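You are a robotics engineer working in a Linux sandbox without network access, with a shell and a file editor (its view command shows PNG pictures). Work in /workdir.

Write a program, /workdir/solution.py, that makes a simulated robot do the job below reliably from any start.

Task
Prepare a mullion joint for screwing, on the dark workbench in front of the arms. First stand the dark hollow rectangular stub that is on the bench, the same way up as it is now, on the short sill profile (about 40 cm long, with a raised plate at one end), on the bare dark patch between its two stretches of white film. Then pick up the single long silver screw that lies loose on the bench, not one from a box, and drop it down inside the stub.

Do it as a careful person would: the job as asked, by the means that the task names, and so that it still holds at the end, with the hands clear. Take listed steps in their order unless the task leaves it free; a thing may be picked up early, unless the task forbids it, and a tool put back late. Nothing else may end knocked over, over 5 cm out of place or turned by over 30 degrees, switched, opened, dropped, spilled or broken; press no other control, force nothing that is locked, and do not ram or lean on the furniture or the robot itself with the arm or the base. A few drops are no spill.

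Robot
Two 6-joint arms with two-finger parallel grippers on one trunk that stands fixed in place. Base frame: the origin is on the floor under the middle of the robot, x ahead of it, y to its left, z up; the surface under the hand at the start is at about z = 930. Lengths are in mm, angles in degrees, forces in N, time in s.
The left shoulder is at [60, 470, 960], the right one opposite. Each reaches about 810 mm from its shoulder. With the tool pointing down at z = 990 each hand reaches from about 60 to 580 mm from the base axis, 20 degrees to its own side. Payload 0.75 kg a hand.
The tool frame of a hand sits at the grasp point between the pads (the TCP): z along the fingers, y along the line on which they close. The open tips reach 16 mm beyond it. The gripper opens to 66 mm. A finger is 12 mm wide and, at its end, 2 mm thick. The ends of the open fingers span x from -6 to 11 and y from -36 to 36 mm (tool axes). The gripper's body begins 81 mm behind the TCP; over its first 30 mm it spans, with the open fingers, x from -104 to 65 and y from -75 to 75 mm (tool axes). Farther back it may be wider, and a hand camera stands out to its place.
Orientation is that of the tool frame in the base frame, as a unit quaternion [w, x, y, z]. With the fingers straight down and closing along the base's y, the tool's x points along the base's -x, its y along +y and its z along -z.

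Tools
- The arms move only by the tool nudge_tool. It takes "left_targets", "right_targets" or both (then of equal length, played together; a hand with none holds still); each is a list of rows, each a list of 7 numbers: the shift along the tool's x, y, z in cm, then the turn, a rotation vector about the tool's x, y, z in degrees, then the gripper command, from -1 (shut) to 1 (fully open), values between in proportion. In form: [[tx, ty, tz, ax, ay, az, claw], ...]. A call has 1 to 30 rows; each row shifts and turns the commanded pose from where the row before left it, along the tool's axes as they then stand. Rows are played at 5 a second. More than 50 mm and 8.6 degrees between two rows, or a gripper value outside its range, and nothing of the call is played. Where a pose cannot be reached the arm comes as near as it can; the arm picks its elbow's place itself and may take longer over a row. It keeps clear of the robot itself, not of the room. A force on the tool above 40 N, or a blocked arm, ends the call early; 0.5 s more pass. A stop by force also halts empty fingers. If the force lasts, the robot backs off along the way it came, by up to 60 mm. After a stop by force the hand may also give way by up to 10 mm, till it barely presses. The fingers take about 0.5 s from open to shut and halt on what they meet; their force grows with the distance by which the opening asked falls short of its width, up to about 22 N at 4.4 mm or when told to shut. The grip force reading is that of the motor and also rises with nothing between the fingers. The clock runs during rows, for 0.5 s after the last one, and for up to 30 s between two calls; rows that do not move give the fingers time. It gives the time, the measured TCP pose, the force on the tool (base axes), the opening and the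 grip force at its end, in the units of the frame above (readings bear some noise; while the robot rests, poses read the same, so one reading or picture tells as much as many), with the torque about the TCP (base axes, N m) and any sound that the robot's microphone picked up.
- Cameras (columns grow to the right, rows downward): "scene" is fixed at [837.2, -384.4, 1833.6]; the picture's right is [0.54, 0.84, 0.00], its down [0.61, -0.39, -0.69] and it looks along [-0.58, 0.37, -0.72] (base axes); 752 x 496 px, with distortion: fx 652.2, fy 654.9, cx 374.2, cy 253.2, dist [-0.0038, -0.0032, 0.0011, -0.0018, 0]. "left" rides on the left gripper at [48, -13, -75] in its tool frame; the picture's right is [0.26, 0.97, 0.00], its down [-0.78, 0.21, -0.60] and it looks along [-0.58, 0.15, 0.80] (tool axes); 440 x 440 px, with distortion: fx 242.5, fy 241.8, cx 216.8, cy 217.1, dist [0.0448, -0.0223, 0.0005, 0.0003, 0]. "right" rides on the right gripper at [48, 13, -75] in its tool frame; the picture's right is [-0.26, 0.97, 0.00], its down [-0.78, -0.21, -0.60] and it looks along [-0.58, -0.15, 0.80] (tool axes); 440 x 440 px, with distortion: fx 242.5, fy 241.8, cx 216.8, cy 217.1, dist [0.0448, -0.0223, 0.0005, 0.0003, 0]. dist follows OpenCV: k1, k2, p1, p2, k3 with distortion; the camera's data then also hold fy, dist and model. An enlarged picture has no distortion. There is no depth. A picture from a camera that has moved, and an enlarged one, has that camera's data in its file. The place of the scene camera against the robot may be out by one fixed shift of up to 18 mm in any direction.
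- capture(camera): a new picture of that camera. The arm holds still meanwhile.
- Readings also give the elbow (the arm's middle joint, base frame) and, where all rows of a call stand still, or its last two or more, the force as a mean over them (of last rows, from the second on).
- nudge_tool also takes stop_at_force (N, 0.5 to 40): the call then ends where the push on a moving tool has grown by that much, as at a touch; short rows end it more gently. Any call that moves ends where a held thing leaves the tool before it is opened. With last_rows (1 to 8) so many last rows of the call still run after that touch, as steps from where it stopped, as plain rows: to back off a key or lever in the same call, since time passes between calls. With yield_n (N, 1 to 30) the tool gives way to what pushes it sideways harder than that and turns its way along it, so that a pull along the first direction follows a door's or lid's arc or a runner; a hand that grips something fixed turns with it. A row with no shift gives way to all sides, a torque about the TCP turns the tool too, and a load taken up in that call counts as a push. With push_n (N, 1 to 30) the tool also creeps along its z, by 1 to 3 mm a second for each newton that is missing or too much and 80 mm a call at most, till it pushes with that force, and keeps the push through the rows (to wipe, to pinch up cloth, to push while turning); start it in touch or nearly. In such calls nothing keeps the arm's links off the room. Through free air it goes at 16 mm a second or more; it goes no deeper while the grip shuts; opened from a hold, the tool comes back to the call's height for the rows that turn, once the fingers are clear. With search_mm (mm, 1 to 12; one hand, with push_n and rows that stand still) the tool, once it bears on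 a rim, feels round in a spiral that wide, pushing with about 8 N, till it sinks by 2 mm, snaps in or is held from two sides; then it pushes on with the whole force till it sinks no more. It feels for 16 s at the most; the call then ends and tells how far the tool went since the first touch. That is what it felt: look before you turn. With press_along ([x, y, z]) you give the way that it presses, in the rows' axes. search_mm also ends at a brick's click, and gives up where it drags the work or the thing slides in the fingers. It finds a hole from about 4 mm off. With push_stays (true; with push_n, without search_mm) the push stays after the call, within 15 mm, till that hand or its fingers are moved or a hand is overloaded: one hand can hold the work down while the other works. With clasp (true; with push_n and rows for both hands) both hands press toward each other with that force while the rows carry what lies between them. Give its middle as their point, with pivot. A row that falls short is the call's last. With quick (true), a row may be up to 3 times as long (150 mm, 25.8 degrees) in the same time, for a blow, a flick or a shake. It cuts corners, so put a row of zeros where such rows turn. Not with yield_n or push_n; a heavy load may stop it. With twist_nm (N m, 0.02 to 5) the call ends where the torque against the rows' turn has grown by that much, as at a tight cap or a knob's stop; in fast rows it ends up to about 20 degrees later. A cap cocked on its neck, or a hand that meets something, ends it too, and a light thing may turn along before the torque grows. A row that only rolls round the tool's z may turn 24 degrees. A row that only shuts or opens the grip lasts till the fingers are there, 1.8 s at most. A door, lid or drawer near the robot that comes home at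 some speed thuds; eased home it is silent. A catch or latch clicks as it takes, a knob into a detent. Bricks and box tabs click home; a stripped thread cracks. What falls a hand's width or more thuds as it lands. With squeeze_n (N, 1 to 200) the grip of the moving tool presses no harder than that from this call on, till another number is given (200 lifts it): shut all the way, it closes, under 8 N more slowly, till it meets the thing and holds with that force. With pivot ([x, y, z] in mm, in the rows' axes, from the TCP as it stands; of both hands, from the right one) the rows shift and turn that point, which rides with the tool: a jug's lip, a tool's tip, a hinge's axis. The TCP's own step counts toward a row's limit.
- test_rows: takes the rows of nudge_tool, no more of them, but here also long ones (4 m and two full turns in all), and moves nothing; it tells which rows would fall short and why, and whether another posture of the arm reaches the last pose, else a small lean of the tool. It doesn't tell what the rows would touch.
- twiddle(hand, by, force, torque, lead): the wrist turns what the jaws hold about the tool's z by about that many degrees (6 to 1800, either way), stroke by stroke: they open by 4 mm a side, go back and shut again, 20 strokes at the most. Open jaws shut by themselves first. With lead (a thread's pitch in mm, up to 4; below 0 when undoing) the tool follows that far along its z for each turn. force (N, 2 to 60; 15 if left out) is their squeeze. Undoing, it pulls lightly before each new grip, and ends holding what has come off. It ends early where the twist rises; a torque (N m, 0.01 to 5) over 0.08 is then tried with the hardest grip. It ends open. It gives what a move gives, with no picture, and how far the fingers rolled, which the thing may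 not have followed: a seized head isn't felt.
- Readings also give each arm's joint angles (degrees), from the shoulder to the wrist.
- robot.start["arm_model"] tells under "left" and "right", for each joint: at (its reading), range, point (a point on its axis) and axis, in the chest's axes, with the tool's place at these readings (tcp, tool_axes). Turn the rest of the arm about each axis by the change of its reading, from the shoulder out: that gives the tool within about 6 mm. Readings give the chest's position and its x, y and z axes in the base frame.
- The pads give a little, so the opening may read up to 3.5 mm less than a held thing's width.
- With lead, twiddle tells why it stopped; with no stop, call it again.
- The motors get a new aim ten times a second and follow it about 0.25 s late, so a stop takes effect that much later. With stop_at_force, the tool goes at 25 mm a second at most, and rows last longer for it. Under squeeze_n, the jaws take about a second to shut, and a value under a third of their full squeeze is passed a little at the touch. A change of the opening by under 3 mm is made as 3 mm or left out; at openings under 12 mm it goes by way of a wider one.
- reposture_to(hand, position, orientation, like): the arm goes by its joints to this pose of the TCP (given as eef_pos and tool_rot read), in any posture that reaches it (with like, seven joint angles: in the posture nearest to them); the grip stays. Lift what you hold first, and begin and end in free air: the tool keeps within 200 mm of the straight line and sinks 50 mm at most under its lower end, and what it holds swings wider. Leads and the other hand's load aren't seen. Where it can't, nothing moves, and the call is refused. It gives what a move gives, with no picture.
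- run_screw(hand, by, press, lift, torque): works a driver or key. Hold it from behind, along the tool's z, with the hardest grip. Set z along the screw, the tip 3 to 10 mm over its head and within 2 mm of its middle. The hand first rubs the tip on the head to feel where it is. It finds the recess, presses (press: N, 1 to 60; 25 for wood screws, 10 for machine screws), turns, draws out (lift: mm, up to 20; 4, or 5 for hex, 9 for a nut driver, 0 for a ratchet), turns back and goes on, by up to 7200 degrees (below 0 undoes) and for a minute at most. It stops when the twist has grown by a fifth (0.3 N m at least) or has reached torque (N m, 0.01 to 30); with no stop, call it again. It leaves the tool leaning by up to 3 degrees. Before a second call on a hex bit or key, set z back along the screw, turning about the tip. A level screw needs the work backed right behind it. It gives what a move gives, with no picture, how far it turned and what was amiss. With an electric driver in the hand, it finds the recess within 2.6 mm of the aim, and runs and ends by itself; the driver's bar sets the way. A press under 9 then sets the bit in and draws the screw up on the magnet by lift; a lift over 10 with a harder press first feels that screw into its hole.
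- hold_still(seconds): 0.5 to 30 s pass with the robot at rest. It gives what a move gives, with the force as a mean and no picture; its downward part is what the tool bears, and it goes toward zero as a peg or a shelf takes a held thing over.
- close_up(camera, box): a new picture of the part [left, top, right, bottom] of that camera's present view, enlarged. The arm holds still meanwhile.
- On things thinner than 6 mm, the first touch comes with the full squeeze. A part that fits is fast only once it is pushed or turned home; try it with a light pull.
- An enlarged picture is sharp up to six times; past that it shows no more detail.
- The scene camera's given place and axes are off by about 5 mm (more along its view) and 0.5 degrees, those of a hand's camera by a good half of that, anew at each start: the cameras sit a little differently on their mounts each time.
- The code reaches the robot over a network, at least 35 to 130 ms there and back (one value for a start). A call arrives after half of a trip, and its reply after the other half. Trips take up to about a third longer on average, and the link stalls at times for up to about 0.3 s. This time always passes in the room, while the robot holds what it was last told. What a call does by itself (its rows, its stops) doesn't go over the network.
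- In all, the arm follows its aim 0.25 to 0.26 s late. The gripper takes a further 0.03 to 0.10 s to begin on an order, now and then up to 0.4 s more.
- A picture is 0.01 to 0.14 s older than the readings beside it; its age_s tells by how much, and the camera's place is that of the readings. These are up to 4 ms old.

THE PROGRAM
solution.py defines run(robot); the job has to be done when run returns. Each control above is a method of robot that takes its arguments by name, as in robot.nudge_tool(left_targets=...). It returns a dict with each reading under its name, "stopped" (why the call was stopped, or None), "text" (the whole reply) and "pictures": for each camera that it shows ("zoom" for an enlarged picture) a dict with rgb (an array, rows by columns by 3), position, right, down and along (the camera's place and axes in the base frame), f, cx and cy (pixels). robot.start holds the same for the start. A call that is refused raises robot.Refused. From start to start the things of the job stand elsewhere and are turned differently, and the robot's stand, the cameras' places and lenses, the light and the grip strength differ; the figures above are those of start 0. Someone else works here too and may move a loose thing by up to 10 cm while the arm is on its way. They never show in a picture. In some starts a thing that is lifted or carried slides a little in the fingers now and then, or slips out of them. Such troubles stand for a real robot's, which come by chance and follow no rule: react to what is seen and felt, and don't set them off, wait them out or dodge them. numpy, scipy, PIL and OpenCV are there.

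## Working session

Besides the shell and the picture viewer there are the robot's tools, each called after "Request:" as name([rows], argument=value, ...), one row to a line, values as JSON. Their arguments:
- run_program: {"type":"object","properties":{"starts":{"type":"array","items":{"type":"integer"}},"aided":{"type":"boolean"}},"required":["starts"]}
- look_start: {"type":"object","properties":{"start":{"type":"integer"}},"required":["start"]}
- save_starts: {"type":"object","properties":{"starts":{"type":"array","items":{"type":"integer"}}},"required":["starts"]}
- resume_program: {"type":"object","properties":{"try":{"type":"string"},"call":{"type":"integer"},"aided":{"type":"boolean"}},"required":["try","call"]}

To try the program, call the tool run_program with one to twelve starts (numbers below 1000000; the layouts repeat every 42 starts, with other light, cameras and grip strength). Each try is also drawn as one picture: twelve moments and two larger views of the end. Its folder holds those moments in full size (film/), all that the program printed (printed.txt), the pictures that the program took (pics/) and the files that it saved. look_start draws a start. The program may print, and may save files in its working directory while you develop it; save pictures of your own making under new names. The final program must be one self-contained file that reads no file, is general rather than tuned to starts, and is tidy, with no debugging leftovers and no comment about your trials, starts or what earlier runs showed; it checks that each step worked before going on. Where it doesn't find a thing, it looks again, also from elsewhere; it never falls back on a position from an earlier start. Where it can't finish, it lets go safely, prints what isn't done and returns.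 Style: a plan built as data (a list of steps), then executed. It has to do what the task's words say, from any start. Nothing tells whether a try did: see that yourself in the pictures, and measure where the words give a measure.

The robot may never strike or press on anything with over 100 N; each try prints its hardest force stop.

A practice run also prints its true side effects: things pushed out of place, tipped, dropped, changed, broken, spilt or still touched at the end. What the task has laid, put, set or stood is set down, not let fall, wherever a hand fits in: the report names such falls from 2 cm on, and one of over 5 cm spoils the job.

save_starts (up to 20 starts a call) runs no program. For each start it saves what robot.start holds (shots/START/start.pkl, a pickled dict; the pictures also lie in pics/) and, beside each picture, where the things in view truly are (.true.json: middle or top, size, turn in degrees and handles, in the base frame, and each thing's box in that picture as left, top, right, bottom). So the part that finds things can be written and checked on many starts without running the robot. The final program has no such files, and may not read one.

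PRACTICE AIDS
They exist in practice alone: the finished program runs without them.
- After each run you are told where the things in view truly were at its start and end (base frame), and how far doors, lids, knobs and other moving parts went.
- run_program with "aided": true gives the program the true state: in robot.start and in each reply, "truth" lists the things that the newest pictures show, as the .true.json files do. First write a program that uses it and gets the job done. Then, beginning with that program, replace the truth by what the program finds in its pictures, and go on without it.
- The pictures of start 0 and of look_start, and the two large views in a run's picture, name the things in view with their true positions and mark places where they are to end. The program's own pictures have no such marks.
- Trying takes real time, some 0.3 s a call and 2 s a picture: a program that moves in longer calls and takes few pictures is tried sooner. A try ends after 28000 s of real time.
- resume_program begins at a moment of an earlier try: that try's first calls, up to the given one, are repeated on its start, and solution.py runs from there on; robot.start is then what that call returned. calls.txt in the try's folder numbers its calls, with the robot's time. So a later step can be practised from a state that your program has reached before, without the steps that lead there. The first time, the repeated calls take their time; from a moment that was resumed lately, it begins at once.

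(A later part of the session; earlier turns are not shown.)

Request:
run_program(starts=[125,126,127,128,129,130,131,132], aided=true)

```text
start 125: the program ran to its end; ended at 132 s after 46 calls; force stops 0; side effects: stub tipped; stub was dropped, not set down; picture: runs/019_start125/film.png
truly, at the start (base frame, mm): grey mullion stub middle [408.0, 101.0, 955.0], turned -77.0 degrees; sill profile top top [550.0, 140.0, 975.0], turned 180.0 degrees; long screw middle [398.0, -55.0, 934.0], turned 26.0 degrees; sill end channel middle [548.0, 254.0, 959.0], slid to 9.0 (shut 0.0, open 20.0); scrap tin middle [560.0, -430.0, 960.0], turned -180.0 degrees; black-topped battery middle [575.0, -573.0, 953.0], turned -95.0 degrees; short sill profile middle [550.0, 50.0, 952.0], turned 180.0 degrees; grey air screwdriver direction switch middle [560.0, -290.0, 953.0], slid to 0.0 (shut 0.0, open 12.0); front sill screw middle [550.0, -50.0, 964.0], turned 180.0 degrees; grey air screwdriver middle [673.0, -259.0, 947.0], turned 90.0 degrees; second connector far cheek middle [630.0, 381.0, 947.0], slid to 3.2 (shut 0.0, open 3.0); grey air screwdriver trigger middle [624.0, -256.0, 950.0], slid to -0.0 (shut 0.0, open 6.0); second connector screw middle [630.0, 400.0, 959.0], turned to 1800.0 degrees (shut 0.0, open 1800.0); mullion connector middle [630.0, 400.0, 945.0], turned 180.0 degrees
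truly, at the end (base frame, mm): grey mullion stub middle [405.0, 73.0, 957.0], turned -72.0 degrees; sill profile top top [550.0, 140.0, 975.0], turned -180.0 degrees; long screw middle [398.0, -55.0, 934.0], turned 26.0 degrees; grey mullion stub bore top [427.0, 85.0, 957.0], turned -72.0 degrees; scrap tin middle [560.0, -430.0, 960.0], turned -180.0 degrees; aluminium scrap middle [560.0, -430.0, 939.0], turned -90.0 degrees; black-topped battery middle [575.0, -573.0, 953.0], turned -95.0 degrees; grey air screwdriver direction switch middle [560.0, -290.0, 953.0], slid to 0.0 (shut 0.0, open 12.0); hand screwdriver middle [645.0, 549.0, 945.0], turned -12.0 degrees; sill end channel middle [548.0, 254.0, 959.0], slid to 9.0 (shut 0.0, open 20.0); second connector screw middle [630.0, 400.0, 959.0], turned to 1800.0 degrees (shut 0.0, open 1800.0); second connector near cheek middle [630.0, 419.0, 947.0], slid to 3.2 (shut 0.0, open 3.0); mullion connector middle [630.0, 400.0, 945.0], turned 180.0 degrees; second connector far cheek middle [630.0, 381.0, 947.0], slid to 3.2 (shut 0.0, open 3.0); grey air screwdriver middle [673.0, -259.0, 947.0], turned 90.0 degrees; grey air screwdriver trigger middle [624.0, -256.0, 950.0], slid to -0.0 (shut 0.0, open 6.0)
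truly, parts that move: sill end channel slides from 0 (shut) to 20 (open) mm: 9 at the start, 9 to 9 on the way, 9 at the end; grey air screwdriver direction switch slides from 0 (shut) to 12 (open) mm: 0 at the start, 0 to 0 on the way, 0 at the end; second connector far cheek slides from 0 (shut) to 3 (open) mm: 3.2 at the start, 3.2 to 3.2 on the way, 3.2 at the end; grey air screwdriver trigger slides from 0 (shut) to 6 (open) mm: -0 at the start, -0 to -0 on the way, -0 at the end; second connector screw turns from 0 (shut) to 1800 (open) degrees: 1800 at the start, 1800 to 1800 on the way, 1800 at the end; second connector near cheek slides from 0 (shut) to 3 (open) mm: 3.2 at the start, 3.2 to 3.2 on the way, 3.2 at the end; grey air screwdriver spindle turns from 0 (shut) to 360 (open) degrees: 0 at the start, 0 to 0 on the way, 0 at the end; spray bottle trigger turns from 0 (shut) to 20 (open) degrees: -0 at the start, -0 to -0 on the way, -0 at the end
PROBE let go at [-57.3 105.3 148.0 y-151.8]
Trying to stand the stub on the bare patch: probe
Trying to stand the stub on the bare patch: no hand can take the stub to its goal from where it is
Trying to stand the stub on the bare patch: no hand can take the stub to its goal from where it is
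NOT DONE: find the sill and the stub
NOT DONE: stand the stub on the bare patch
Done: take the hands clear

start 126: the program ran to its end; ended at 265 s after 82 calls; force stops 0; side effects: stub tipped; stub was dropped, not set down; picture: runs/019_start126/film.png
truly, at the start (base frame, mm): grey mullion stub middle [367.0, 192.0, 955.0], turned 106.0 degrees; sill profile top top [550.0, 240.0, 975.0], turned 180.0 degrees; long screw middle [442.0, 63.0, 934.0], turned -80.0 degrees; grey mullion stub bore top [368.0, 188.0, 930.0], turned 106.0 degrees; sill end channel middle [548.0, 354.0, 959.0], slid to 9.0 (shut 0.0, open 20.0); black-topped battery middle [575.0, -473.0, 953.0], turned -95.0 degrees; scrap tin middle [560.0, -330.0, 960.0], turned -180.0 degrees; aluminium scrap middle [560.0, -349.0, 939.0], turned -90.0 degrees; aluminium scrap middle [560.0, -330.0, 939.0], turned -90.0 degrees; aluminium scrap middle [560.0, -311.0, 939.0], turned -90.0 degrees; short sill profile middle [550.0, 150.0, 952.0], turned 180.0 degrees; front sill screw middle [550.0, 50.0, 964.0], turned 180.0 degrees; grey air screwdriver direction switch middle [560.0, -190.0, 953.0], slid to 0.0 (shut 0.0, open 12.0); battery charger plug middle [690.0, -637.0, 1060.0], turned -180.0 degrees; second connector far cheek middle [630.0, 481.0, 947.0], slid to 3.2 (shut 0.0, open 3.0); second connector screw middle [630.0, 500.0, 959.0], turned to 1800.0 degrees (shut 0.0, open 1800.0)
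truly, at the end (base frame, mm): grey mullion stub middle [399.0, 168.0, 957.0], turned 110.0 degrees; sill profile top top [550.0, 240.0, 975.0], turned -180.0 degrees; long screw middle [442.0, 63.0, 934.0], turned -80.0 degrees; grey mullion stub bore top [424.0, 172.0, 957.0], turned 110.0 degrees; black-topped battery middle [575.0, -473.0, 953.0], turned -95.0 degrees; sill end channel middle [548.0, 354.0, 959.0], slid to 9.0 (shut 0.0, open 20.0); scrap tin middle [560.0, -330.0, 960.0], turned -180.0 degrees; aluminium scrap middle [560.0, -349.0, 939.0], turned -90.0 degrees; aluminium scrap middle [560.0, -330.0, 939.0], turned -90.0 degrees; aluminium scrap middle [560.0, -311.0, 939.0], turned -90.0 degrees; second connector far cheek middle [630.0, 481.0, 947.0], slid to 3.2 (shut 0.0, open 3.0); second connector near cheek middle [630.0, 519.0, 947.0], slid to 3.2 (shut 0.0, open 3.0); mullion connector middle [630.0, 500.0, 945.0], turned 180.0 degrees; hand screwdriver middle [645.0, 649.0, 945.0], turned -12.0 degrees; battery charger plug middle [690.0, -637.0, 1060.0], turned -180.0 degrees; grey air screwdriver direction switch middle [560.0, -190.0, 953.0], slid to 0.0 (shut 0.0, open 12.0)
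truly, parts that move: sill end channel slides from 0 (shut) to 20 (open) mm: 9 at the start, 9 to 9 on the way, 9 at the end; grey air screwdriver direction switch slides from 0 (shut) to 12 (open) mm: 0 at the start, 0 to 0 on the way, 0 at the end; second connector far cheek slides from 0 (shut) to 3 (open) mm: 3.2 at the start, 3.2 to 3.2 on the way, 3.2 at the end; second connector screw turns from 0 (shut) to 1800 (open) degrees: 1800 at the start, 1800 to 1800 on the way, 1800 at the end; second connector near cheek slides from 0 (shut) to 3 (open) mm: 3.2 at the start, 3.2 to 3.2 on the way, 3.2 at the end; grey air screwdriver spindle turns from 0 (shut) to 360 (open) degrees: 0 at the start, 0 to 0 on the way, 0 at the end; grey air screwdriver trigger slides from 0 (shut) to 6 (open) mm: -0 at the start, -0 to -0 on the way, -0 at the end
PROBE let go at [-57.7 110.9 148.0 y40.7]
Trying to stand the stub on the bare patch: probe
NOT DONE: find the sill and the stub
NOT DONE: stand the stub on the bare patch
Done: take the hands clear

start 127: the program ran to its end; ended at 103 s after 60 calls; force stops 0; side effects: none; picture: runs/019_start127/film.png
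truly, at the start (base frame, mm): grey mullion stub middle [392.0, 305.0, 955.0], turned 10.0 degrees; sill profile top top [550.0, 240.0, 975.0], turned 180.0 degrees; long screw middle [414.0, 65.0, 934.0], turned 79.0 degrees; grey mullion stub bore top [388.0, 304.0, 930.0], turned 10.0 degrees; sill end channel middle [548.0, 354.0, 959.0], slid to 9.0 (shut 0.0, open 20.0); black-topped battery middle [575.0, -473.0, 953.0], turned -95.0 degrees; scrap tin middle [560.0, -330.0, 960.0], turned -180.0 degrees; aluminium scrap middle [560.0, -330.0, 939.0], turned -90.0 degrees; aluminium scrap middle [560.0, -311.0, 939.0], turned -90.0 degrees; short sill profile middle [550.0, 150.0, 952.0], turned 180.0 degrees; second connector screw middle [630.0, 500.0, 959.0], turned to 1800.0 degrees (shut 0.0, open 1800.0); second connector far cheek middle [630.0, 481.0, 947.0], slid to 3.2 (shut 0.0, open 3.0); mullion connector middle [630.0, 500.0, 945.0], turned 180.0 degrees; second connector near cheek middle [630.0, 519.0, 947.0], slid to 3.2 (shut 0.0, open 3.0); battery charger plug middle [690.0, -637.0, 1060.0], turned -180.0 degrees; grey air screwdriver direction switch middle [560.0, -190.0, 953.0], slid to 0.0 (shut 0.0, open 12.0)
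truly, at the end (base frame, mm): grey mullion stub middle [553.0, 256.0, 1000.0], turned 0.0 degrees; sill profile top top [550.0, 240.0, 975.0], turned 180.0 degrees; long screw middle [414.0, 65.0, 934.0], turned 79.0 degrees; grey mullion stub bore top [549.0, 256.0, 975.0], turned 0.0 degrees; black-topped battery middle [575.0, -473.0, 953.0], turned -95.0 degrees; sill end channel middle [548.0, 354.0, 959.0], slid to 9.0 (shut 0.0, open 20.0); scrap tin middle [560.0, -330.0, 960.0], turned -180.0 degrees; aluminium scrap middle [560.0, -330.0, 939.0], turned -90.0 degrees; aluminium scrap middle [560.0, -311.0, 939.0], turned -90.0 degrees; second connector screw middle [630.0, 500.0, 959.0], turned to 1800.0 degrees (shut 0.0, open 1800.0); second connector far cheek middle [630.0, 481.0, 947.0], slid to 3.2 (shut 0.0, open 3.0); second connector near cheek middle [630.0, 519.0, 947.0], slid to 3.2 (shut 0.0, open 3.0); mullion connector middle [630.0, 500.0, 945.0], turned 180.0 degrees; hand screwdriver middle [645.0, 649.0, 945.0], turned -12.0 degrees; battery charger plug middle [690.0, -637.0, 1060.0], turned -180.0 degrees; grey air screwdriver direction switch middle [560.0, -190.0, 953.0], slid to 0.0 (shut 0.0, open 12.0)
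truly, parts that move: sill end channel slides from 0 (shut) to 20 (open) mm: 9 at the start, 9 to 9 on the way, 9 at the end; second connector screw turns from 0 (shut) to 1800 (open) degrees: 1800 at the start, 1800 to 1800 on the way, 1800 at the end; second connector far cheek slides from 0 (shut) to 3 (open) mm: 3.2 at the start, 3.2 to 3.2 on the way, 3.2 at the end; second connector near cheek slides from 0 (shut) to 3 (open) mm: 3.2 at the start, 3.2 to 3.2 on the way, 3.2 at the end; grey air screwdriver direction switch slides from 0 (shut) to 12 (open) mm: 0 at the start, 0 to 0 on the way, 0 at the end; grey air screwdriver spindle turns from 0 (shut) to 360 (open) degrees: 0 at the start, 0 to 0 on the way, 0 at the end; grey air screwdriver trigger slides from 0 (shut) to 6 (open) mm: -0 at the start, -0 to -0 on the way, -0 at the end; spray bottle trigger turns from 0 (shut) to 20 (open) degrees: -0 at the start, -0 to -0 on the way, -0 at the end
PROBE let go at [13.1 57.3 148.0 y-86.5]
Trying to stand the stub on the bare patch: probe
Trying to stand the stub on the bare patch: stopped in row 14 (left hand): the held thing left the tool; the commanded pose is now the measured one
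Done: find the sill and the stub
Done: stand the stub on the bare patch
Done: take the hands clear

start 128: the program ran to its end; ended at 96 s after 56 calls; force stops 0; side effects: none; picture: runs/019_start128/film.png
truly, at the start (base frame, mm): grey mullion stub middle [306.0, 92.0, 955.0], turned -41.0 degrees; sill profile top top [550.0, 40.0, 975.0], turned 180.0 degrees; long screw middle [394.0, -136.0, 934.0], turned 20.0 degrees; grey mullion stub bore top [303.0, 95.0, 930.0], turned -41.0 degrees; scrap tin middle [560.0, -530.0, 960.0], turned -180.0 degrees; grey air screwdriver direction switch middle [560.0, -390.0, 953.0], slid to 0.0 (shut 0.0, open 12.0); sill end channel middle [548.0, 154.0, 959.0], slid to 9.0 (shut 0.0, open 20.0); grey air screwdriver middle [673.0, -359.0, 947.0], turned 90.0 degrees; black-topped battery middle [575.0, -673.0, 953.0], turned -95.0 degrees; short sill profile middle [550.0, -50.0, 952.0], turned 180.0 degrees; grey air screwdriver trigger middle [624.0, -356.0, 950.0], slid to -0.0 (shut 0.0, open 6.0); front sill screw middle [550.0, -150.0, 964.0], turned 180.0 degrees
truly, at the end (base frame, mm): grey mullion stub middle [552.0, 53.0, 1000.0], turned -5.0 degrees; sill profile top top [550.0, 40.0, 975.0], turned 180.0 degrees; long screw middle [394.0, -136.0, 934.0], turned 20.0 degrees; grey mullion stub bore top [548.0, 53.0, 975.0], turned -5.0 degrees; scrap tin middle [560.0, -530.0, 960.0], turned -180.0 degrees; grey air screwdriver direction switch middle [560.0, -390.0, 953.0], slid to 0.0 (shut 0.0, open 12.0); hand screwdriver middle [645.0, 449.0, 945.0], turned -12.0 degrees; grey air screwdriver middle [673.0, -359.0, 947.0], turned 90.0 degrees; black-topped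 battery middle [575.0, -673.0, 953.0], turned -95.0 degrees; grey air screwdriver trigger middle [624.0, -356.0, 950.0], slid to -0.0 (shut 0.0, open 6.0); second connector near cheek middle [630.0, 319.0, 947.0], slid to 3.2 (shut 0.0, open 3.0); second connector screw middle [630.0, 300.0, 959.0], turned to 1800.0 degrees (shut 0.0, open 1800.0); mullion connector middle [630.0, 300.0, 945.0], turned 180.0 degrees; second connector far cheek middle [630.0, 281.0, 947.0], slid to 3.2 (shut 0.0, open 3.0); front sill screw middle [550.0, -150.0, 964.0], turned 180.0 degrees
truly, parts that move: grey air screwdriver direction switch slides from 0 (shut) to 12 (open) mm: 0 at the start, 0 to 0 on the way, 0 at the end; sill end channel slides from 0 (shut) to 20 (open) mm: 9 at the start, 9 to 9 on the way, 9 at the end; grey air screwdriver trigger slides from 0 (shut) to 6 (open) mm: -0 at the start, -0 to -0 on the way, -0 at the end; second connector near cheek slides from 0 (shut) to 3 (open) mm: 3.2 at the start, 3.2 to 3.2 on the way, 3.2 at the end; second connector screw turns from 0 (shut) to 1800 (open) degrees: 1800 at the start, 1800 to 1800 on the way, 1800 at the end; second connector far cheek slides from 0 (shut) to 3 (open) mm: 3.2 at the start, 3.2 to 3.2 on the way, 3.2 at the end
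Trying to stand the stub on the bare patch: stopped in row 7 (left hand): the held thing left the tool; the commanded pose is now the measured one
Done: find the sill and the stub
Done: stand the stub on the bare patch
Done: take the hands clear

start 129: the program ran to its end; ended at 209 s after 65 calls; force stops 0; side effects: stub tipped; stub was dropped, not set down; picture: runs/019_start129/film.png
truly, at the start (base frame, mm): grey mullion stub middle [406.0, 83.0, 955.0], turned 70.0 degrees; sill profile top top [600.0, 190.0, 975.0], turned 180.0 degrees; long screw middle [490.0, 0.0, 934.0], turned 25.0 degrees; grey mullion stub bore top [405.0, 79.0, 930.0], turned 70.0 degrees; scrap tin middle [610.0, -380.0, 960.0], turned -180.0 degrees; aluminium scrap middle [610.0, -399.0, 939.0], turned -90.0 degrees; black-topped battery middle [625.0, -523.0, 953.0], turned -95.0 degrees; sill end channel middle [598.0, 304.0, 959.0], slid to 9.0 (shut 0.0, open 20.0); short sill profile middle [600.0, 100.0, 952.0], turned 180.0 degrees; grey air screwdriver direction switch middle [610.0, -240.0, 953.0], slid to 0.0 (shut 0.0, open 12.0); front sill screw middle [600.0, 0.0, 964.0], turned 180.0 degrees
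truly, at the end (base frame, mm): grey mullion stub middle [475.0, 66.0, 957.0], turned 103.0 degrees; sill profile top top [600.0, 190.0, 975.0], turned -180.0 degrees; grey mullion stub bore top [500.0, 67.0, 957.0], turned 103.0 degrees; scrap tin middle [610.0, -380.0, 960.0], turned -180.0 degrees; aluminium scrap middle [610.0, -399.0, 939.0], turned -90.0 degrees; black-topped battery middle [625.0, -523.0, 953.0], turned -95.0 degrees; sill end channel middle [598.0, 304.0, 959.0], slid to 9.0 (shut 0.0, open 20.0)
truly, parts that move: sill end channel slides from 0 (shut) to 20 (open) mm: 9 at the start, 9 to 9 on the way, 9 at the end; grey air screwdriver direction switch slides from 0 (shut) to 12 (open) mm: 0 at the start, 0 to 0 on the way, 0 at the end; second connector screw turns from 0 (shut) to 1800 (open) degrees: 1800 at the start, 1800 to 1800 on the way, 1800 at the end; second connector near cheek slides from 0 (shut) to 3 (open) mm: 3.2 at the start, 3.2 to 3.2 on the way, 3.2 at the end; second connector far cheek slides from 0 (shut) to 3 (open) mm: 3.2 at the start, 3.2 to 3.2 on the way, 3.2 at the end; grey air screwdriver spindle turns from 0 (shut) to 360 (open) degrees: 0 at the start, 0 to 0 on the way, 0 at the end; grey air screwdriver trigger slides from 0 (shut) to 6 (open) mm: -0 at the start, -0 to -0 on the way, -0 at the end
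PROBE let go at [-108.7 72.5 148.0 y33.2]
Trying to stand the stub on the bare patch: probe
Trying to stand the stub on the bare patch: no hand can take the stub to its goal from where it is
NOT DONE: find the sill and the stub
NOT DONE: stand the stub on the bare patch
Done: take the hands clear

start 130: the program ran to its end; ended at 75 s after 30 calls; force stops 0; side effects: stub tipped; stub was dropped, not set down; picture: runs/019_start130/film.png
truly, at the start (base frame, mm): grey mullion stub middle [352.0, -36.0, 955.0], turned -42.0 degrees; sill profile top top [550.0, 40.0, 975.0], turned 180.0 degrees; long screw middle [432.0, -135.0, 934.0], turned -57.0 degrees; grey mullion stub bore top [349.0, -33.0, 930.0], turned -42.0 degrees; sill end channel middle [548.0, 154.0, 959.0], slid to 9.0 (shut 0.0, open 20.0); front sill screw middle [550.0, -150.0, 964.0], turned 180.0 degrees; rear sill screw middle [550.0, -210.0, 964.0], turned 180.0 degrees; short sill profile middle [550.0, -50.0, 952.0], turned 180.0 degrees; grey air screwdriver spindle middle [585.0, -269.0, 951.0], turned to 0.0 degrees (shut 0.0, open 360.0); second connector far cheek middle [630.0, 281.0, 947.0], slid to 3.2 (shut 0.0, open 3.0); second connector screw middle [630.0, 300.0, 959.0], turned to 1800.0 degrees (shut 0.0, open 1800.0)
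truly, at the end (base frame, mm): grey mullion stub middle [399.0, -49.0, 957.0], turned -41.0 degrees; sill profile top top [550.0, 40.0, 975.0], turned 180.0 degrees; long screw middle [432.0, -135.0, 934.0], turned -57.0 degrees; grey mullion stub bore top [412.0, -27.0, 957.0], turned -41.0 degrees; scrap tin middle [560.0, -530.0, 960.0], turned -180.0 degrees; grey air screwdriver direction switch middle [560.0, -390.0, 953.0], slid to 0.0 (shut 0.0, open 12.0); aluminium scrap middle [560.0, -549.0, 939.0], turned -90.0 degrees; hand screwdriver middle [645.0, 449.0, 945.0], turned -12.0 degrees; grey air screwdriver middle [673.0, -359.0, 947.0], turned 90.0 degrees; black-topped battery middle [575.0, -673.0, 953.0], turned -95.0 degrees; grey air screwdriver trigger middle [624.0, -356.0, 950.0], slid to -0.0 (shut 0.0, open 6.0); second connector near cheek middle [630.0, 319.0, 947.0], slid to 3.2 (shut 0.0, open 3.0); second connector screw middle [630.0, 300.0, 959.0], turned to 1800.0 degrees (shut 0.0, open 1800.0); grey air screwdriver spindle middle [585.0, -269.0, 951.0], turned to 0.0 degrees (shut 0.0, open 360.0); rear sill screw middle [550.0, -210.0, 964.0], turned 180.0 degrees; mullion connector middle [630.0, 300.0, 945.0], turned 180.0 degrees
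truly, parts that move: sill end channel slides from 0 (shut) to 20 (open) mm: 9 at the start, 9 to 9 on the way, 9 at the end; grey air screwdriver spindle turns from 0 (shut) to 360 (open) degrees: 0 at the start, 0 to 0 on the way, 0 at the end; second connector far cheek slides from 0 (shut) to 3 (open) mm: 3.2 at the start, 3.2 to 3.2 on the way, 3.2 at the end; second connector screw turns from 0 (shut) to 1800 (open) degrees: 1800 at the start, 1800 to 1800 on the way, 1800 at the end; second connector near cheek slides from 0 (shut) to 3 (open) mm: 3.2 at the start, 3.2 to 3.2 on the way, 3.2 at the end; grey air screwdriver direction switch slides from 0 (shut) to 12 (open) mm: 0 at the start, 0 to 0 on the way, 0 at the end; grey air screwdriver trigger slides from 0 (shut) to 6 (open) mm: -0 at the start, -0 to -0 on the way, -0 at the end
PROBE let go at [-55.5 110.3 148.0 y-116.1]
Trying to stand the stub on the bare patch: probe
Trying to stand the stub on the bare patch: no hand can take the stub to its goal from where it is
Trying to stand the stub on the bare patch: no hand can take the stub to its goal from where it is
NOT DONE: find the sill and the stub
NOT DONE: stand the stub on the bare patch
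Done: take the hands clear

start 131: the program ran to its end; ended at 91 s after 54 calls; force stops 0; side effects: none; picture: runs/019_start131/film.png
truly, at the start (base frame, mm): grey mullion stub middle [398.0, 214.0, 955.0], turned -130.0 degrees; sill profile top top [550.0, 240.0, 975.0], turned 180.0 degrees; long screw middle [446.0, 49.0, 934.0], turned -24.0 degrees; grey mullion stub bore top [401.0, 217.0, 930.0], turned -130.0 degrees; black-topped battery middle [575.0, -473.0, 953.0], turned -95.0 degrees; sill end channel middle [548.0, 354.0, 959.0], slid to 9.0 (shut 0.0, open 20.0); scrap tin middle [560.0, -330.0, 960.0], turned -180.0 degrees; short sill profile middle [550.0, 150.0, 952.0], turned 180.0 degrees; battery charger plug middle [690.0, -637.0, 1060.0], turned -180.0 degrees; front sill screw middle [550.0, 50.0, 964.0], turned 180.0 degrees
truly, at the end (base frame, mm): grey mullion stub middle [551.0, 255.0, 1000.0], turned -180.0 degrees; sill profile top top [550.0, 240.0, 975.0], turned 180.0 degrees; long screw middle [446.0, 49.0, 934.0], turned -24.0 degrees; grey mullion stub bore top [555.0, 255.0, 975.0], turned -180.0 degrees; black-topped battery middle [575.0, -473.0, 953.0], turned -95.0 degrees; sill end channel middle [548.0, 354.0, 959.0], slid to 9.0 (shut 0.0, open 20.0); scrap tin middle [560.0, -330.0, 960.0], turned -180.0 degrees; second connector screw middle [630.0, 500.0, 959.0], turned to 1800.0 degrees (shut 0.0, open 1800.0); second connector far cheek middle [630.0, 481.0, 947.0], slid to 3.2 (shut 0.0, open 3.0); second connector near cheek middle [630.0, 519.0, 947.0], slid to 3.2 (shut 0.0, open 3.0); mullion connector middle [630.0, 500.0, 945.0], turned 180.0 degrees; hand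 screwdriver middle [645.0, 649.0, 945.0], turned -12.0 degrees; battery charger plug middle [690.0, -637.0, 1060.0], turned -180.0 degrees; grey air screwdriver direction switch middle [560.0, -190.0, 953.0], slid to 0.0 (shut 0.0, open 12.0)
truly, parts that move: sill end channel slides from 0 (shut) to 20 (open) mm: 9 at the start, 9 to 9 on the way, 9 at the end; second connector screw turns from 0 (shut) to 1800 (open) degrees: 1800 at the start, 1800 to 1800 on the way, 1800 at the end; second connector far cheek slides from 0 (shut) to 3 (open) mm: 3.2 at the start, 3.2 to 3.2 on the way, 3.2 at the end; second connector near cheek slides from 0 (shut) to 3 (open) mm: 3.2 at the start, 3.2 to 3.2 on the way, 3.2 at the end; grey air screwdriver spindle turns from 0 (shut) to 360 (open) degrees: 0 at the start, 0 to 0 on the way, 0 at the end; grey air screwdriver direction switch slides from 0 (shut) to 12 (open) mm: 0 at the start, 0 to 0 on the way, 0 at the end; grey air screwdriver trigger slides from 0 (shut) to 6 (open) mm: -0 at the start, -0 to -0 on the way, -0 at the end; spray bottle trigger turns from 0 (shut) to 20 (open) degrees: -0 at the start, -0 to -0 on the way, -0 at the end
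PROBE let go at [-32.0 108.9 148.0 y127.5]
Trying to stand the stub on the bare patch: probe
Done: find the sill and the stub
Done: stand the stub on the bare patch
Done: take the hands clear

start 132: the program ran to its end; ended at 51 s after 26 calls; force stops 0; side effects: stub was dropped, not set down; picture: runs/019_start132/film.png
truly, at the start (base frame, mm): grey mullion stub middle [409.0, 99.0, 955.0], turned -29.0 degrees; sill profile top top [550.0, 190.0, 975.0], turned 180.0 degrees; long screw middle [413.0, -20.0, 934.0], turned 82.0 degrees; grey mullion stub bore top [406.0, 101.0, 930.0], turned -29.0 degrees; short sill profile middle [550.0, 100.0, 952.0], turned 180.0 degrees; scrap tin middle [560.0, -380.0, 960.0], turned -180.0 degrees; sill end channel middle [548.0, 304.0, 959.0], slid to 9.0 (shut 0.0, open 20.0); black-topped battery middle [575.0, -523.0, 953.0], turned -95.0 degrees; front sill screw middle [550.0, 0.0, 964.0], turned 180.0 degrees; rear sill screw middle [550.0, -60.0, 964.0], turned 180.0 degrees
truly, at the end (base frame, mm): grey mullion stub middle [455.0, 156.0, 984.0], turned -12.0 degrees; sill profile top top [550.0, 190.0, 975.0], turned 180.0 degrees; long screw middle [413.0, -20.0, 934.0], turned 82.0 degrees; grey mullion stub bore top [465.0, 157.0, 961.0], turned -12.0 degrees; scrap tin middle [560.0, -380.0, 960.0], turned -180.0 degrees; black-topped battery middle [575.0, -523.0, 953.0], turned -95.0 degrees; sill end channel middle [548.0, 304.0, 959.0], slid to 9.0 (shut 0.0, open 20.0); second connector screw middle [630.0, 450.0, 959.0], turned to 1800.0 degrees (shut 0.0, open 1800.0); hand screwdriver middle [645.0, 599.0, 945.0], turned -12.0 degrees; second connector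 near cheek middle [630.0, 469.0, 947.0], slid to 3.2 (shut 0.0, open 3.0); second connector far cheek middle [630.0, 431.0, 947.0], slid to 3.2 (shut 0.0, open 3.0); mullion connector middle [630.0, 450.0, 945.0], turned 180.0 degrees
truly, parts that move: sill end channel slides from 0 (shut) to 20 (open) mm: 9 at the start, 9 to 9 on the way, 9 at the end; second connector screw turns from 0 (shut) to 1800 (open) degrees: 1800 at the start, 1800 to 1800 on the way, 1800 at the end; second connector near cheek slides from 0 (shut) to 3 (open) mm: 3.2 at the start, 3.2 to 3.2 on the way, 3.2 at the end; second connector far cheek slides from 0 (shut) to 3 (open) mm: 3.2 at the start, 3.2 to 3.2 on the way, 3.2 at the end; grey air screwdriver spindle turns from 0 (shut) to 360 (open) degrees: 0 at the start, 0 to 0 on the way, 0 at the end; grey air screwdriver direction switch slides from 0 (shut) to 12 (open) mm: 0 at the start, 0 to 0 on the way, 0 at the end; grey air screwdriver trigger slides from 0 (shut) to 6 (open) mm: -0 at the start, -0 to -0 on the way, -0 at the end; spray bottle trigger turns from 0 (shut) to 20 (open) degrees: -0 at the start, -0 to -0 on the way, -0 at the end
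PROBE let go at [-58.5 68.1 148.0 y-104.6]
Trying to stand the stub on the bare patch: probe
Trying to stand the stub on the bare patch: no hand can take the stub to its goal from where it is
Trying to stand the stub on the bare patch: no hand can take the stub to its goal from where it is
NOT DONE: find the sill and the stub
NOT DONE: stand the stub on the bare patch
Done: take the hands clear
```

```bash
cd /workdir; for s in 125 129 130 132 126; do echo == $s; grep -E 'truth  stub|record stub' runs/019_start$s/trace.txt | tail -3 | cut -c1-150; done; cat > t24.py <<'E'
import pickle,numpy as np,cv2,re
ims=[]
for s in (125,129,130,132,126):
    L=pickle.load(open('runs/019_start%d/log.pkl'%s,'rb'))
    c=[(i,kw['camera'],r) for i,(k,kw,r) in enumerate(L) if k=='capture' and kw['camera']!='scene' and any(t['name']=='grey mullion stub' and t['tilt']>10 for t in r['truth'])]
    print(s,[i for i,_,_ in c])
    ims+= [r['pictures'][cam]['rgb'] for i,cam,r in c[:(2 if s==126 else 1)]]
cv2.imwrite('v/a.png',np.vstack([np.hstack(ims[:3]),np.hstack(ims[3:6])])[...,::-1])
E
python t24.py
```

```text
== 125
 42 107.9     record stub False pre None post [  0.1  57.  -27.5  64.2  -0.1  -0.1] [458.6 130.0 980.0 y89.9] [-0.7 -0.1  0.5  2.3 -0.4  1.7 -4.1 -0. 
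 45 122.7       truth  stub [405.0, 73.0, 957.0] -72.0 tilt 90
 45 122.7     record stub True pre None post [-0.  0.  0.  0.  0. -0.] [466.2 -87.8 1032.2 y-90.3] [ 0.1 -0.   0.2 -0.3 -0.   2.2  0.8  4.6 -1.2]
== 129
 61 187.6       truth  stub [475.0, 66.0, 957.0] 103.0 tilt 90
 64 200.0       truth  stub [475.0, 66.0, 957.0] 103.0 tilt 90
 64 200.0     record stub True pre None post [-0.  0.  0. -0. -0.  0.] [520.9 -62.1 1021.9 y-90.2] [-0.6  0.2 -0.   1.2 -1.2  4.3  2.1  1.1 -4.2]
== 130
 27  60.1     record stub True pre None post [ 0. -0.  0. -0. -0.  0.] [527.2 7.2 1038.7 y90.1] [ 1.4  3.  -4.6  0.4 -0.4 -0.4]
 28  60.1       truth  stub [399.0, -49.0, 957.0] -41.0 tilt 90
 28  60.1     record stub True pre None post [-0.  0.  0. -0. -0.  0.] [527.2 6.3 1038.6 y90.7] [ 1.4  3.  -4.6  0.4 -0.4 -0.4]
== 132
 24  38.9     record stub True pre None post [ 0.  0. -0.  0. -0.  0.] [536.3 -50.9 1037.2 y89.9] [ 0.9 -0.1 -3.7 -0.1 -0.1  0.2]
 25  38.9       truth  stub [455.0, 156.0, 984.0] -12.0 tilt 32
 25  38.9     record stub True pre None post [ 0.  0.  0. -0.  0.  0.] [536.2 -50.9 1037.2 y89.9] [ 0.9 -0.1 -3.7 -0.1 -0.1  0.2]
== 126
 74 229.6       truth  stub [399.0, 168.0, 957.0] 110.0 tilt 90
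 78 246.8       truth  stub [399.0, 168.0, 957.0] 110.0 tilt 90
 81 258.3       truth  stub [399.0, 168.0, 957.0] 110.0 tilt 90
125 [29, 31, 34, 40, 42, 45]
129 [29, 31, 34, 37, 40, 43, 47, 51, 54, 59, 61, 64]
130 []
132 []
126 [26, 28, 31, 34, 37, 40, 44, 48, 51, 56, 58, 61, 64, 67, 70, 74, 78, 81]Traceback (most recent call last):
  File "/workdir/t24.py", line 8, in <module>
    cv2.imwrite('v/a.png',np.vstack([np.hstack(ims[:3]),np.hstack(ims[3:6])])[...,::-1])
                          ~~~~~~~~~^^^^^^^^^^^^^^^^^^^^^^^^^^^^^^^^^^^^^^^^^^
    return _nx.concatenate(arrs, 0, dtype=dtype, casting=casting)
           ~~~~~~~~~~~~~~~^^^^^^^^^^^^^^^^^^^^^^^^^^^^^^^^^^^^^^^
ValueError: all the input array dimensions except for the concatenation axis must match exactly, but along dimension 1, the array at index 0 has size 1320 and the array at index 1 has size 440
```

View /workdir/v/a.png

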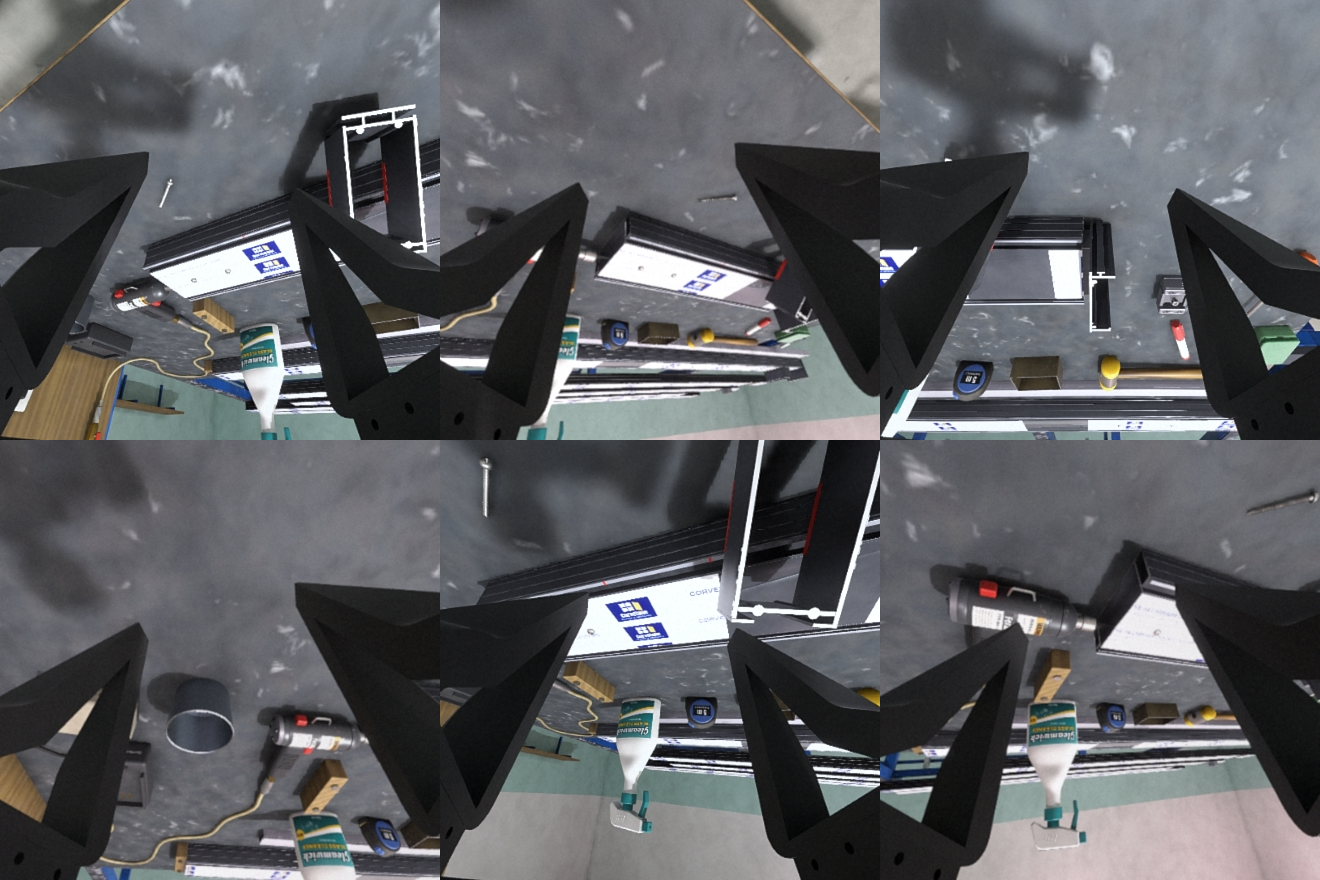

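```bash
cd /workdir; grep -B1 -h 'record stub' runs/019_start{125,129,130,132}/trace.txt | grep -A1 'sight' | paste - - 2>/dev/null | grep -E '10[0-9][0-9]\.[0-9] y' | awk '{print $1,$4,$7,$9,$11}' | tr '\n' ';'; cat > t24.py <<'E'
import pickle,numpy as np,cv2,re
ims=[]
for s,ks in ((125,(29,31,34)),(129,(29,31,34)),(126,(26,28))):
    L=pickle.load(open('runs/019_start%d/log.pkl'%s,'rb'))
    ims+=[list(L[k][2]['pictures'].values())[0]['rgb'] for k in ks]
sc=[]
for s in (125,129,126,130):
    L=pickle.load(open('runs/019_start%d/log.pkl'%s,'rb'))
    r=[r for k,kw,r in L if k=='capture' and kw['camera']=='scene'][-1]; p=r['pictures']['scene']
    c=np.array([t for t in r['truth'] if t['name']=='grey mullion stub'][0]['centre'])-p['position']
    u,v=int(p['cx']+p['f']*c@p['right']/(c@p['along'])),int(p['cy']+p['f']*c@p['down']/(c@p['along']))
    sc.append(cv2.resize(p['rgb'][v-55:v+55,u-55:u+55],(220,220),interpolation=cv2.INTER_CUBIC))
ims.append(np.vstack([np.hstack(sc[:2]),np.hstack(sc[2:])]))
cv2.imwrite('v/a.png',np.vstack([np.hstack(ims[i:i+3]) for i in (0,3,6)])[...,::-1])
E
python t24.py
```

```text
34 stub None [-0. 0.;45 stub None [-0. 0.;64 stub None [-0. 0.;27 stub None [ -0.;28 scene 1.00 1.00 173;24 scene 1.00 1.00 173;25 stub None [ 0.;
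```

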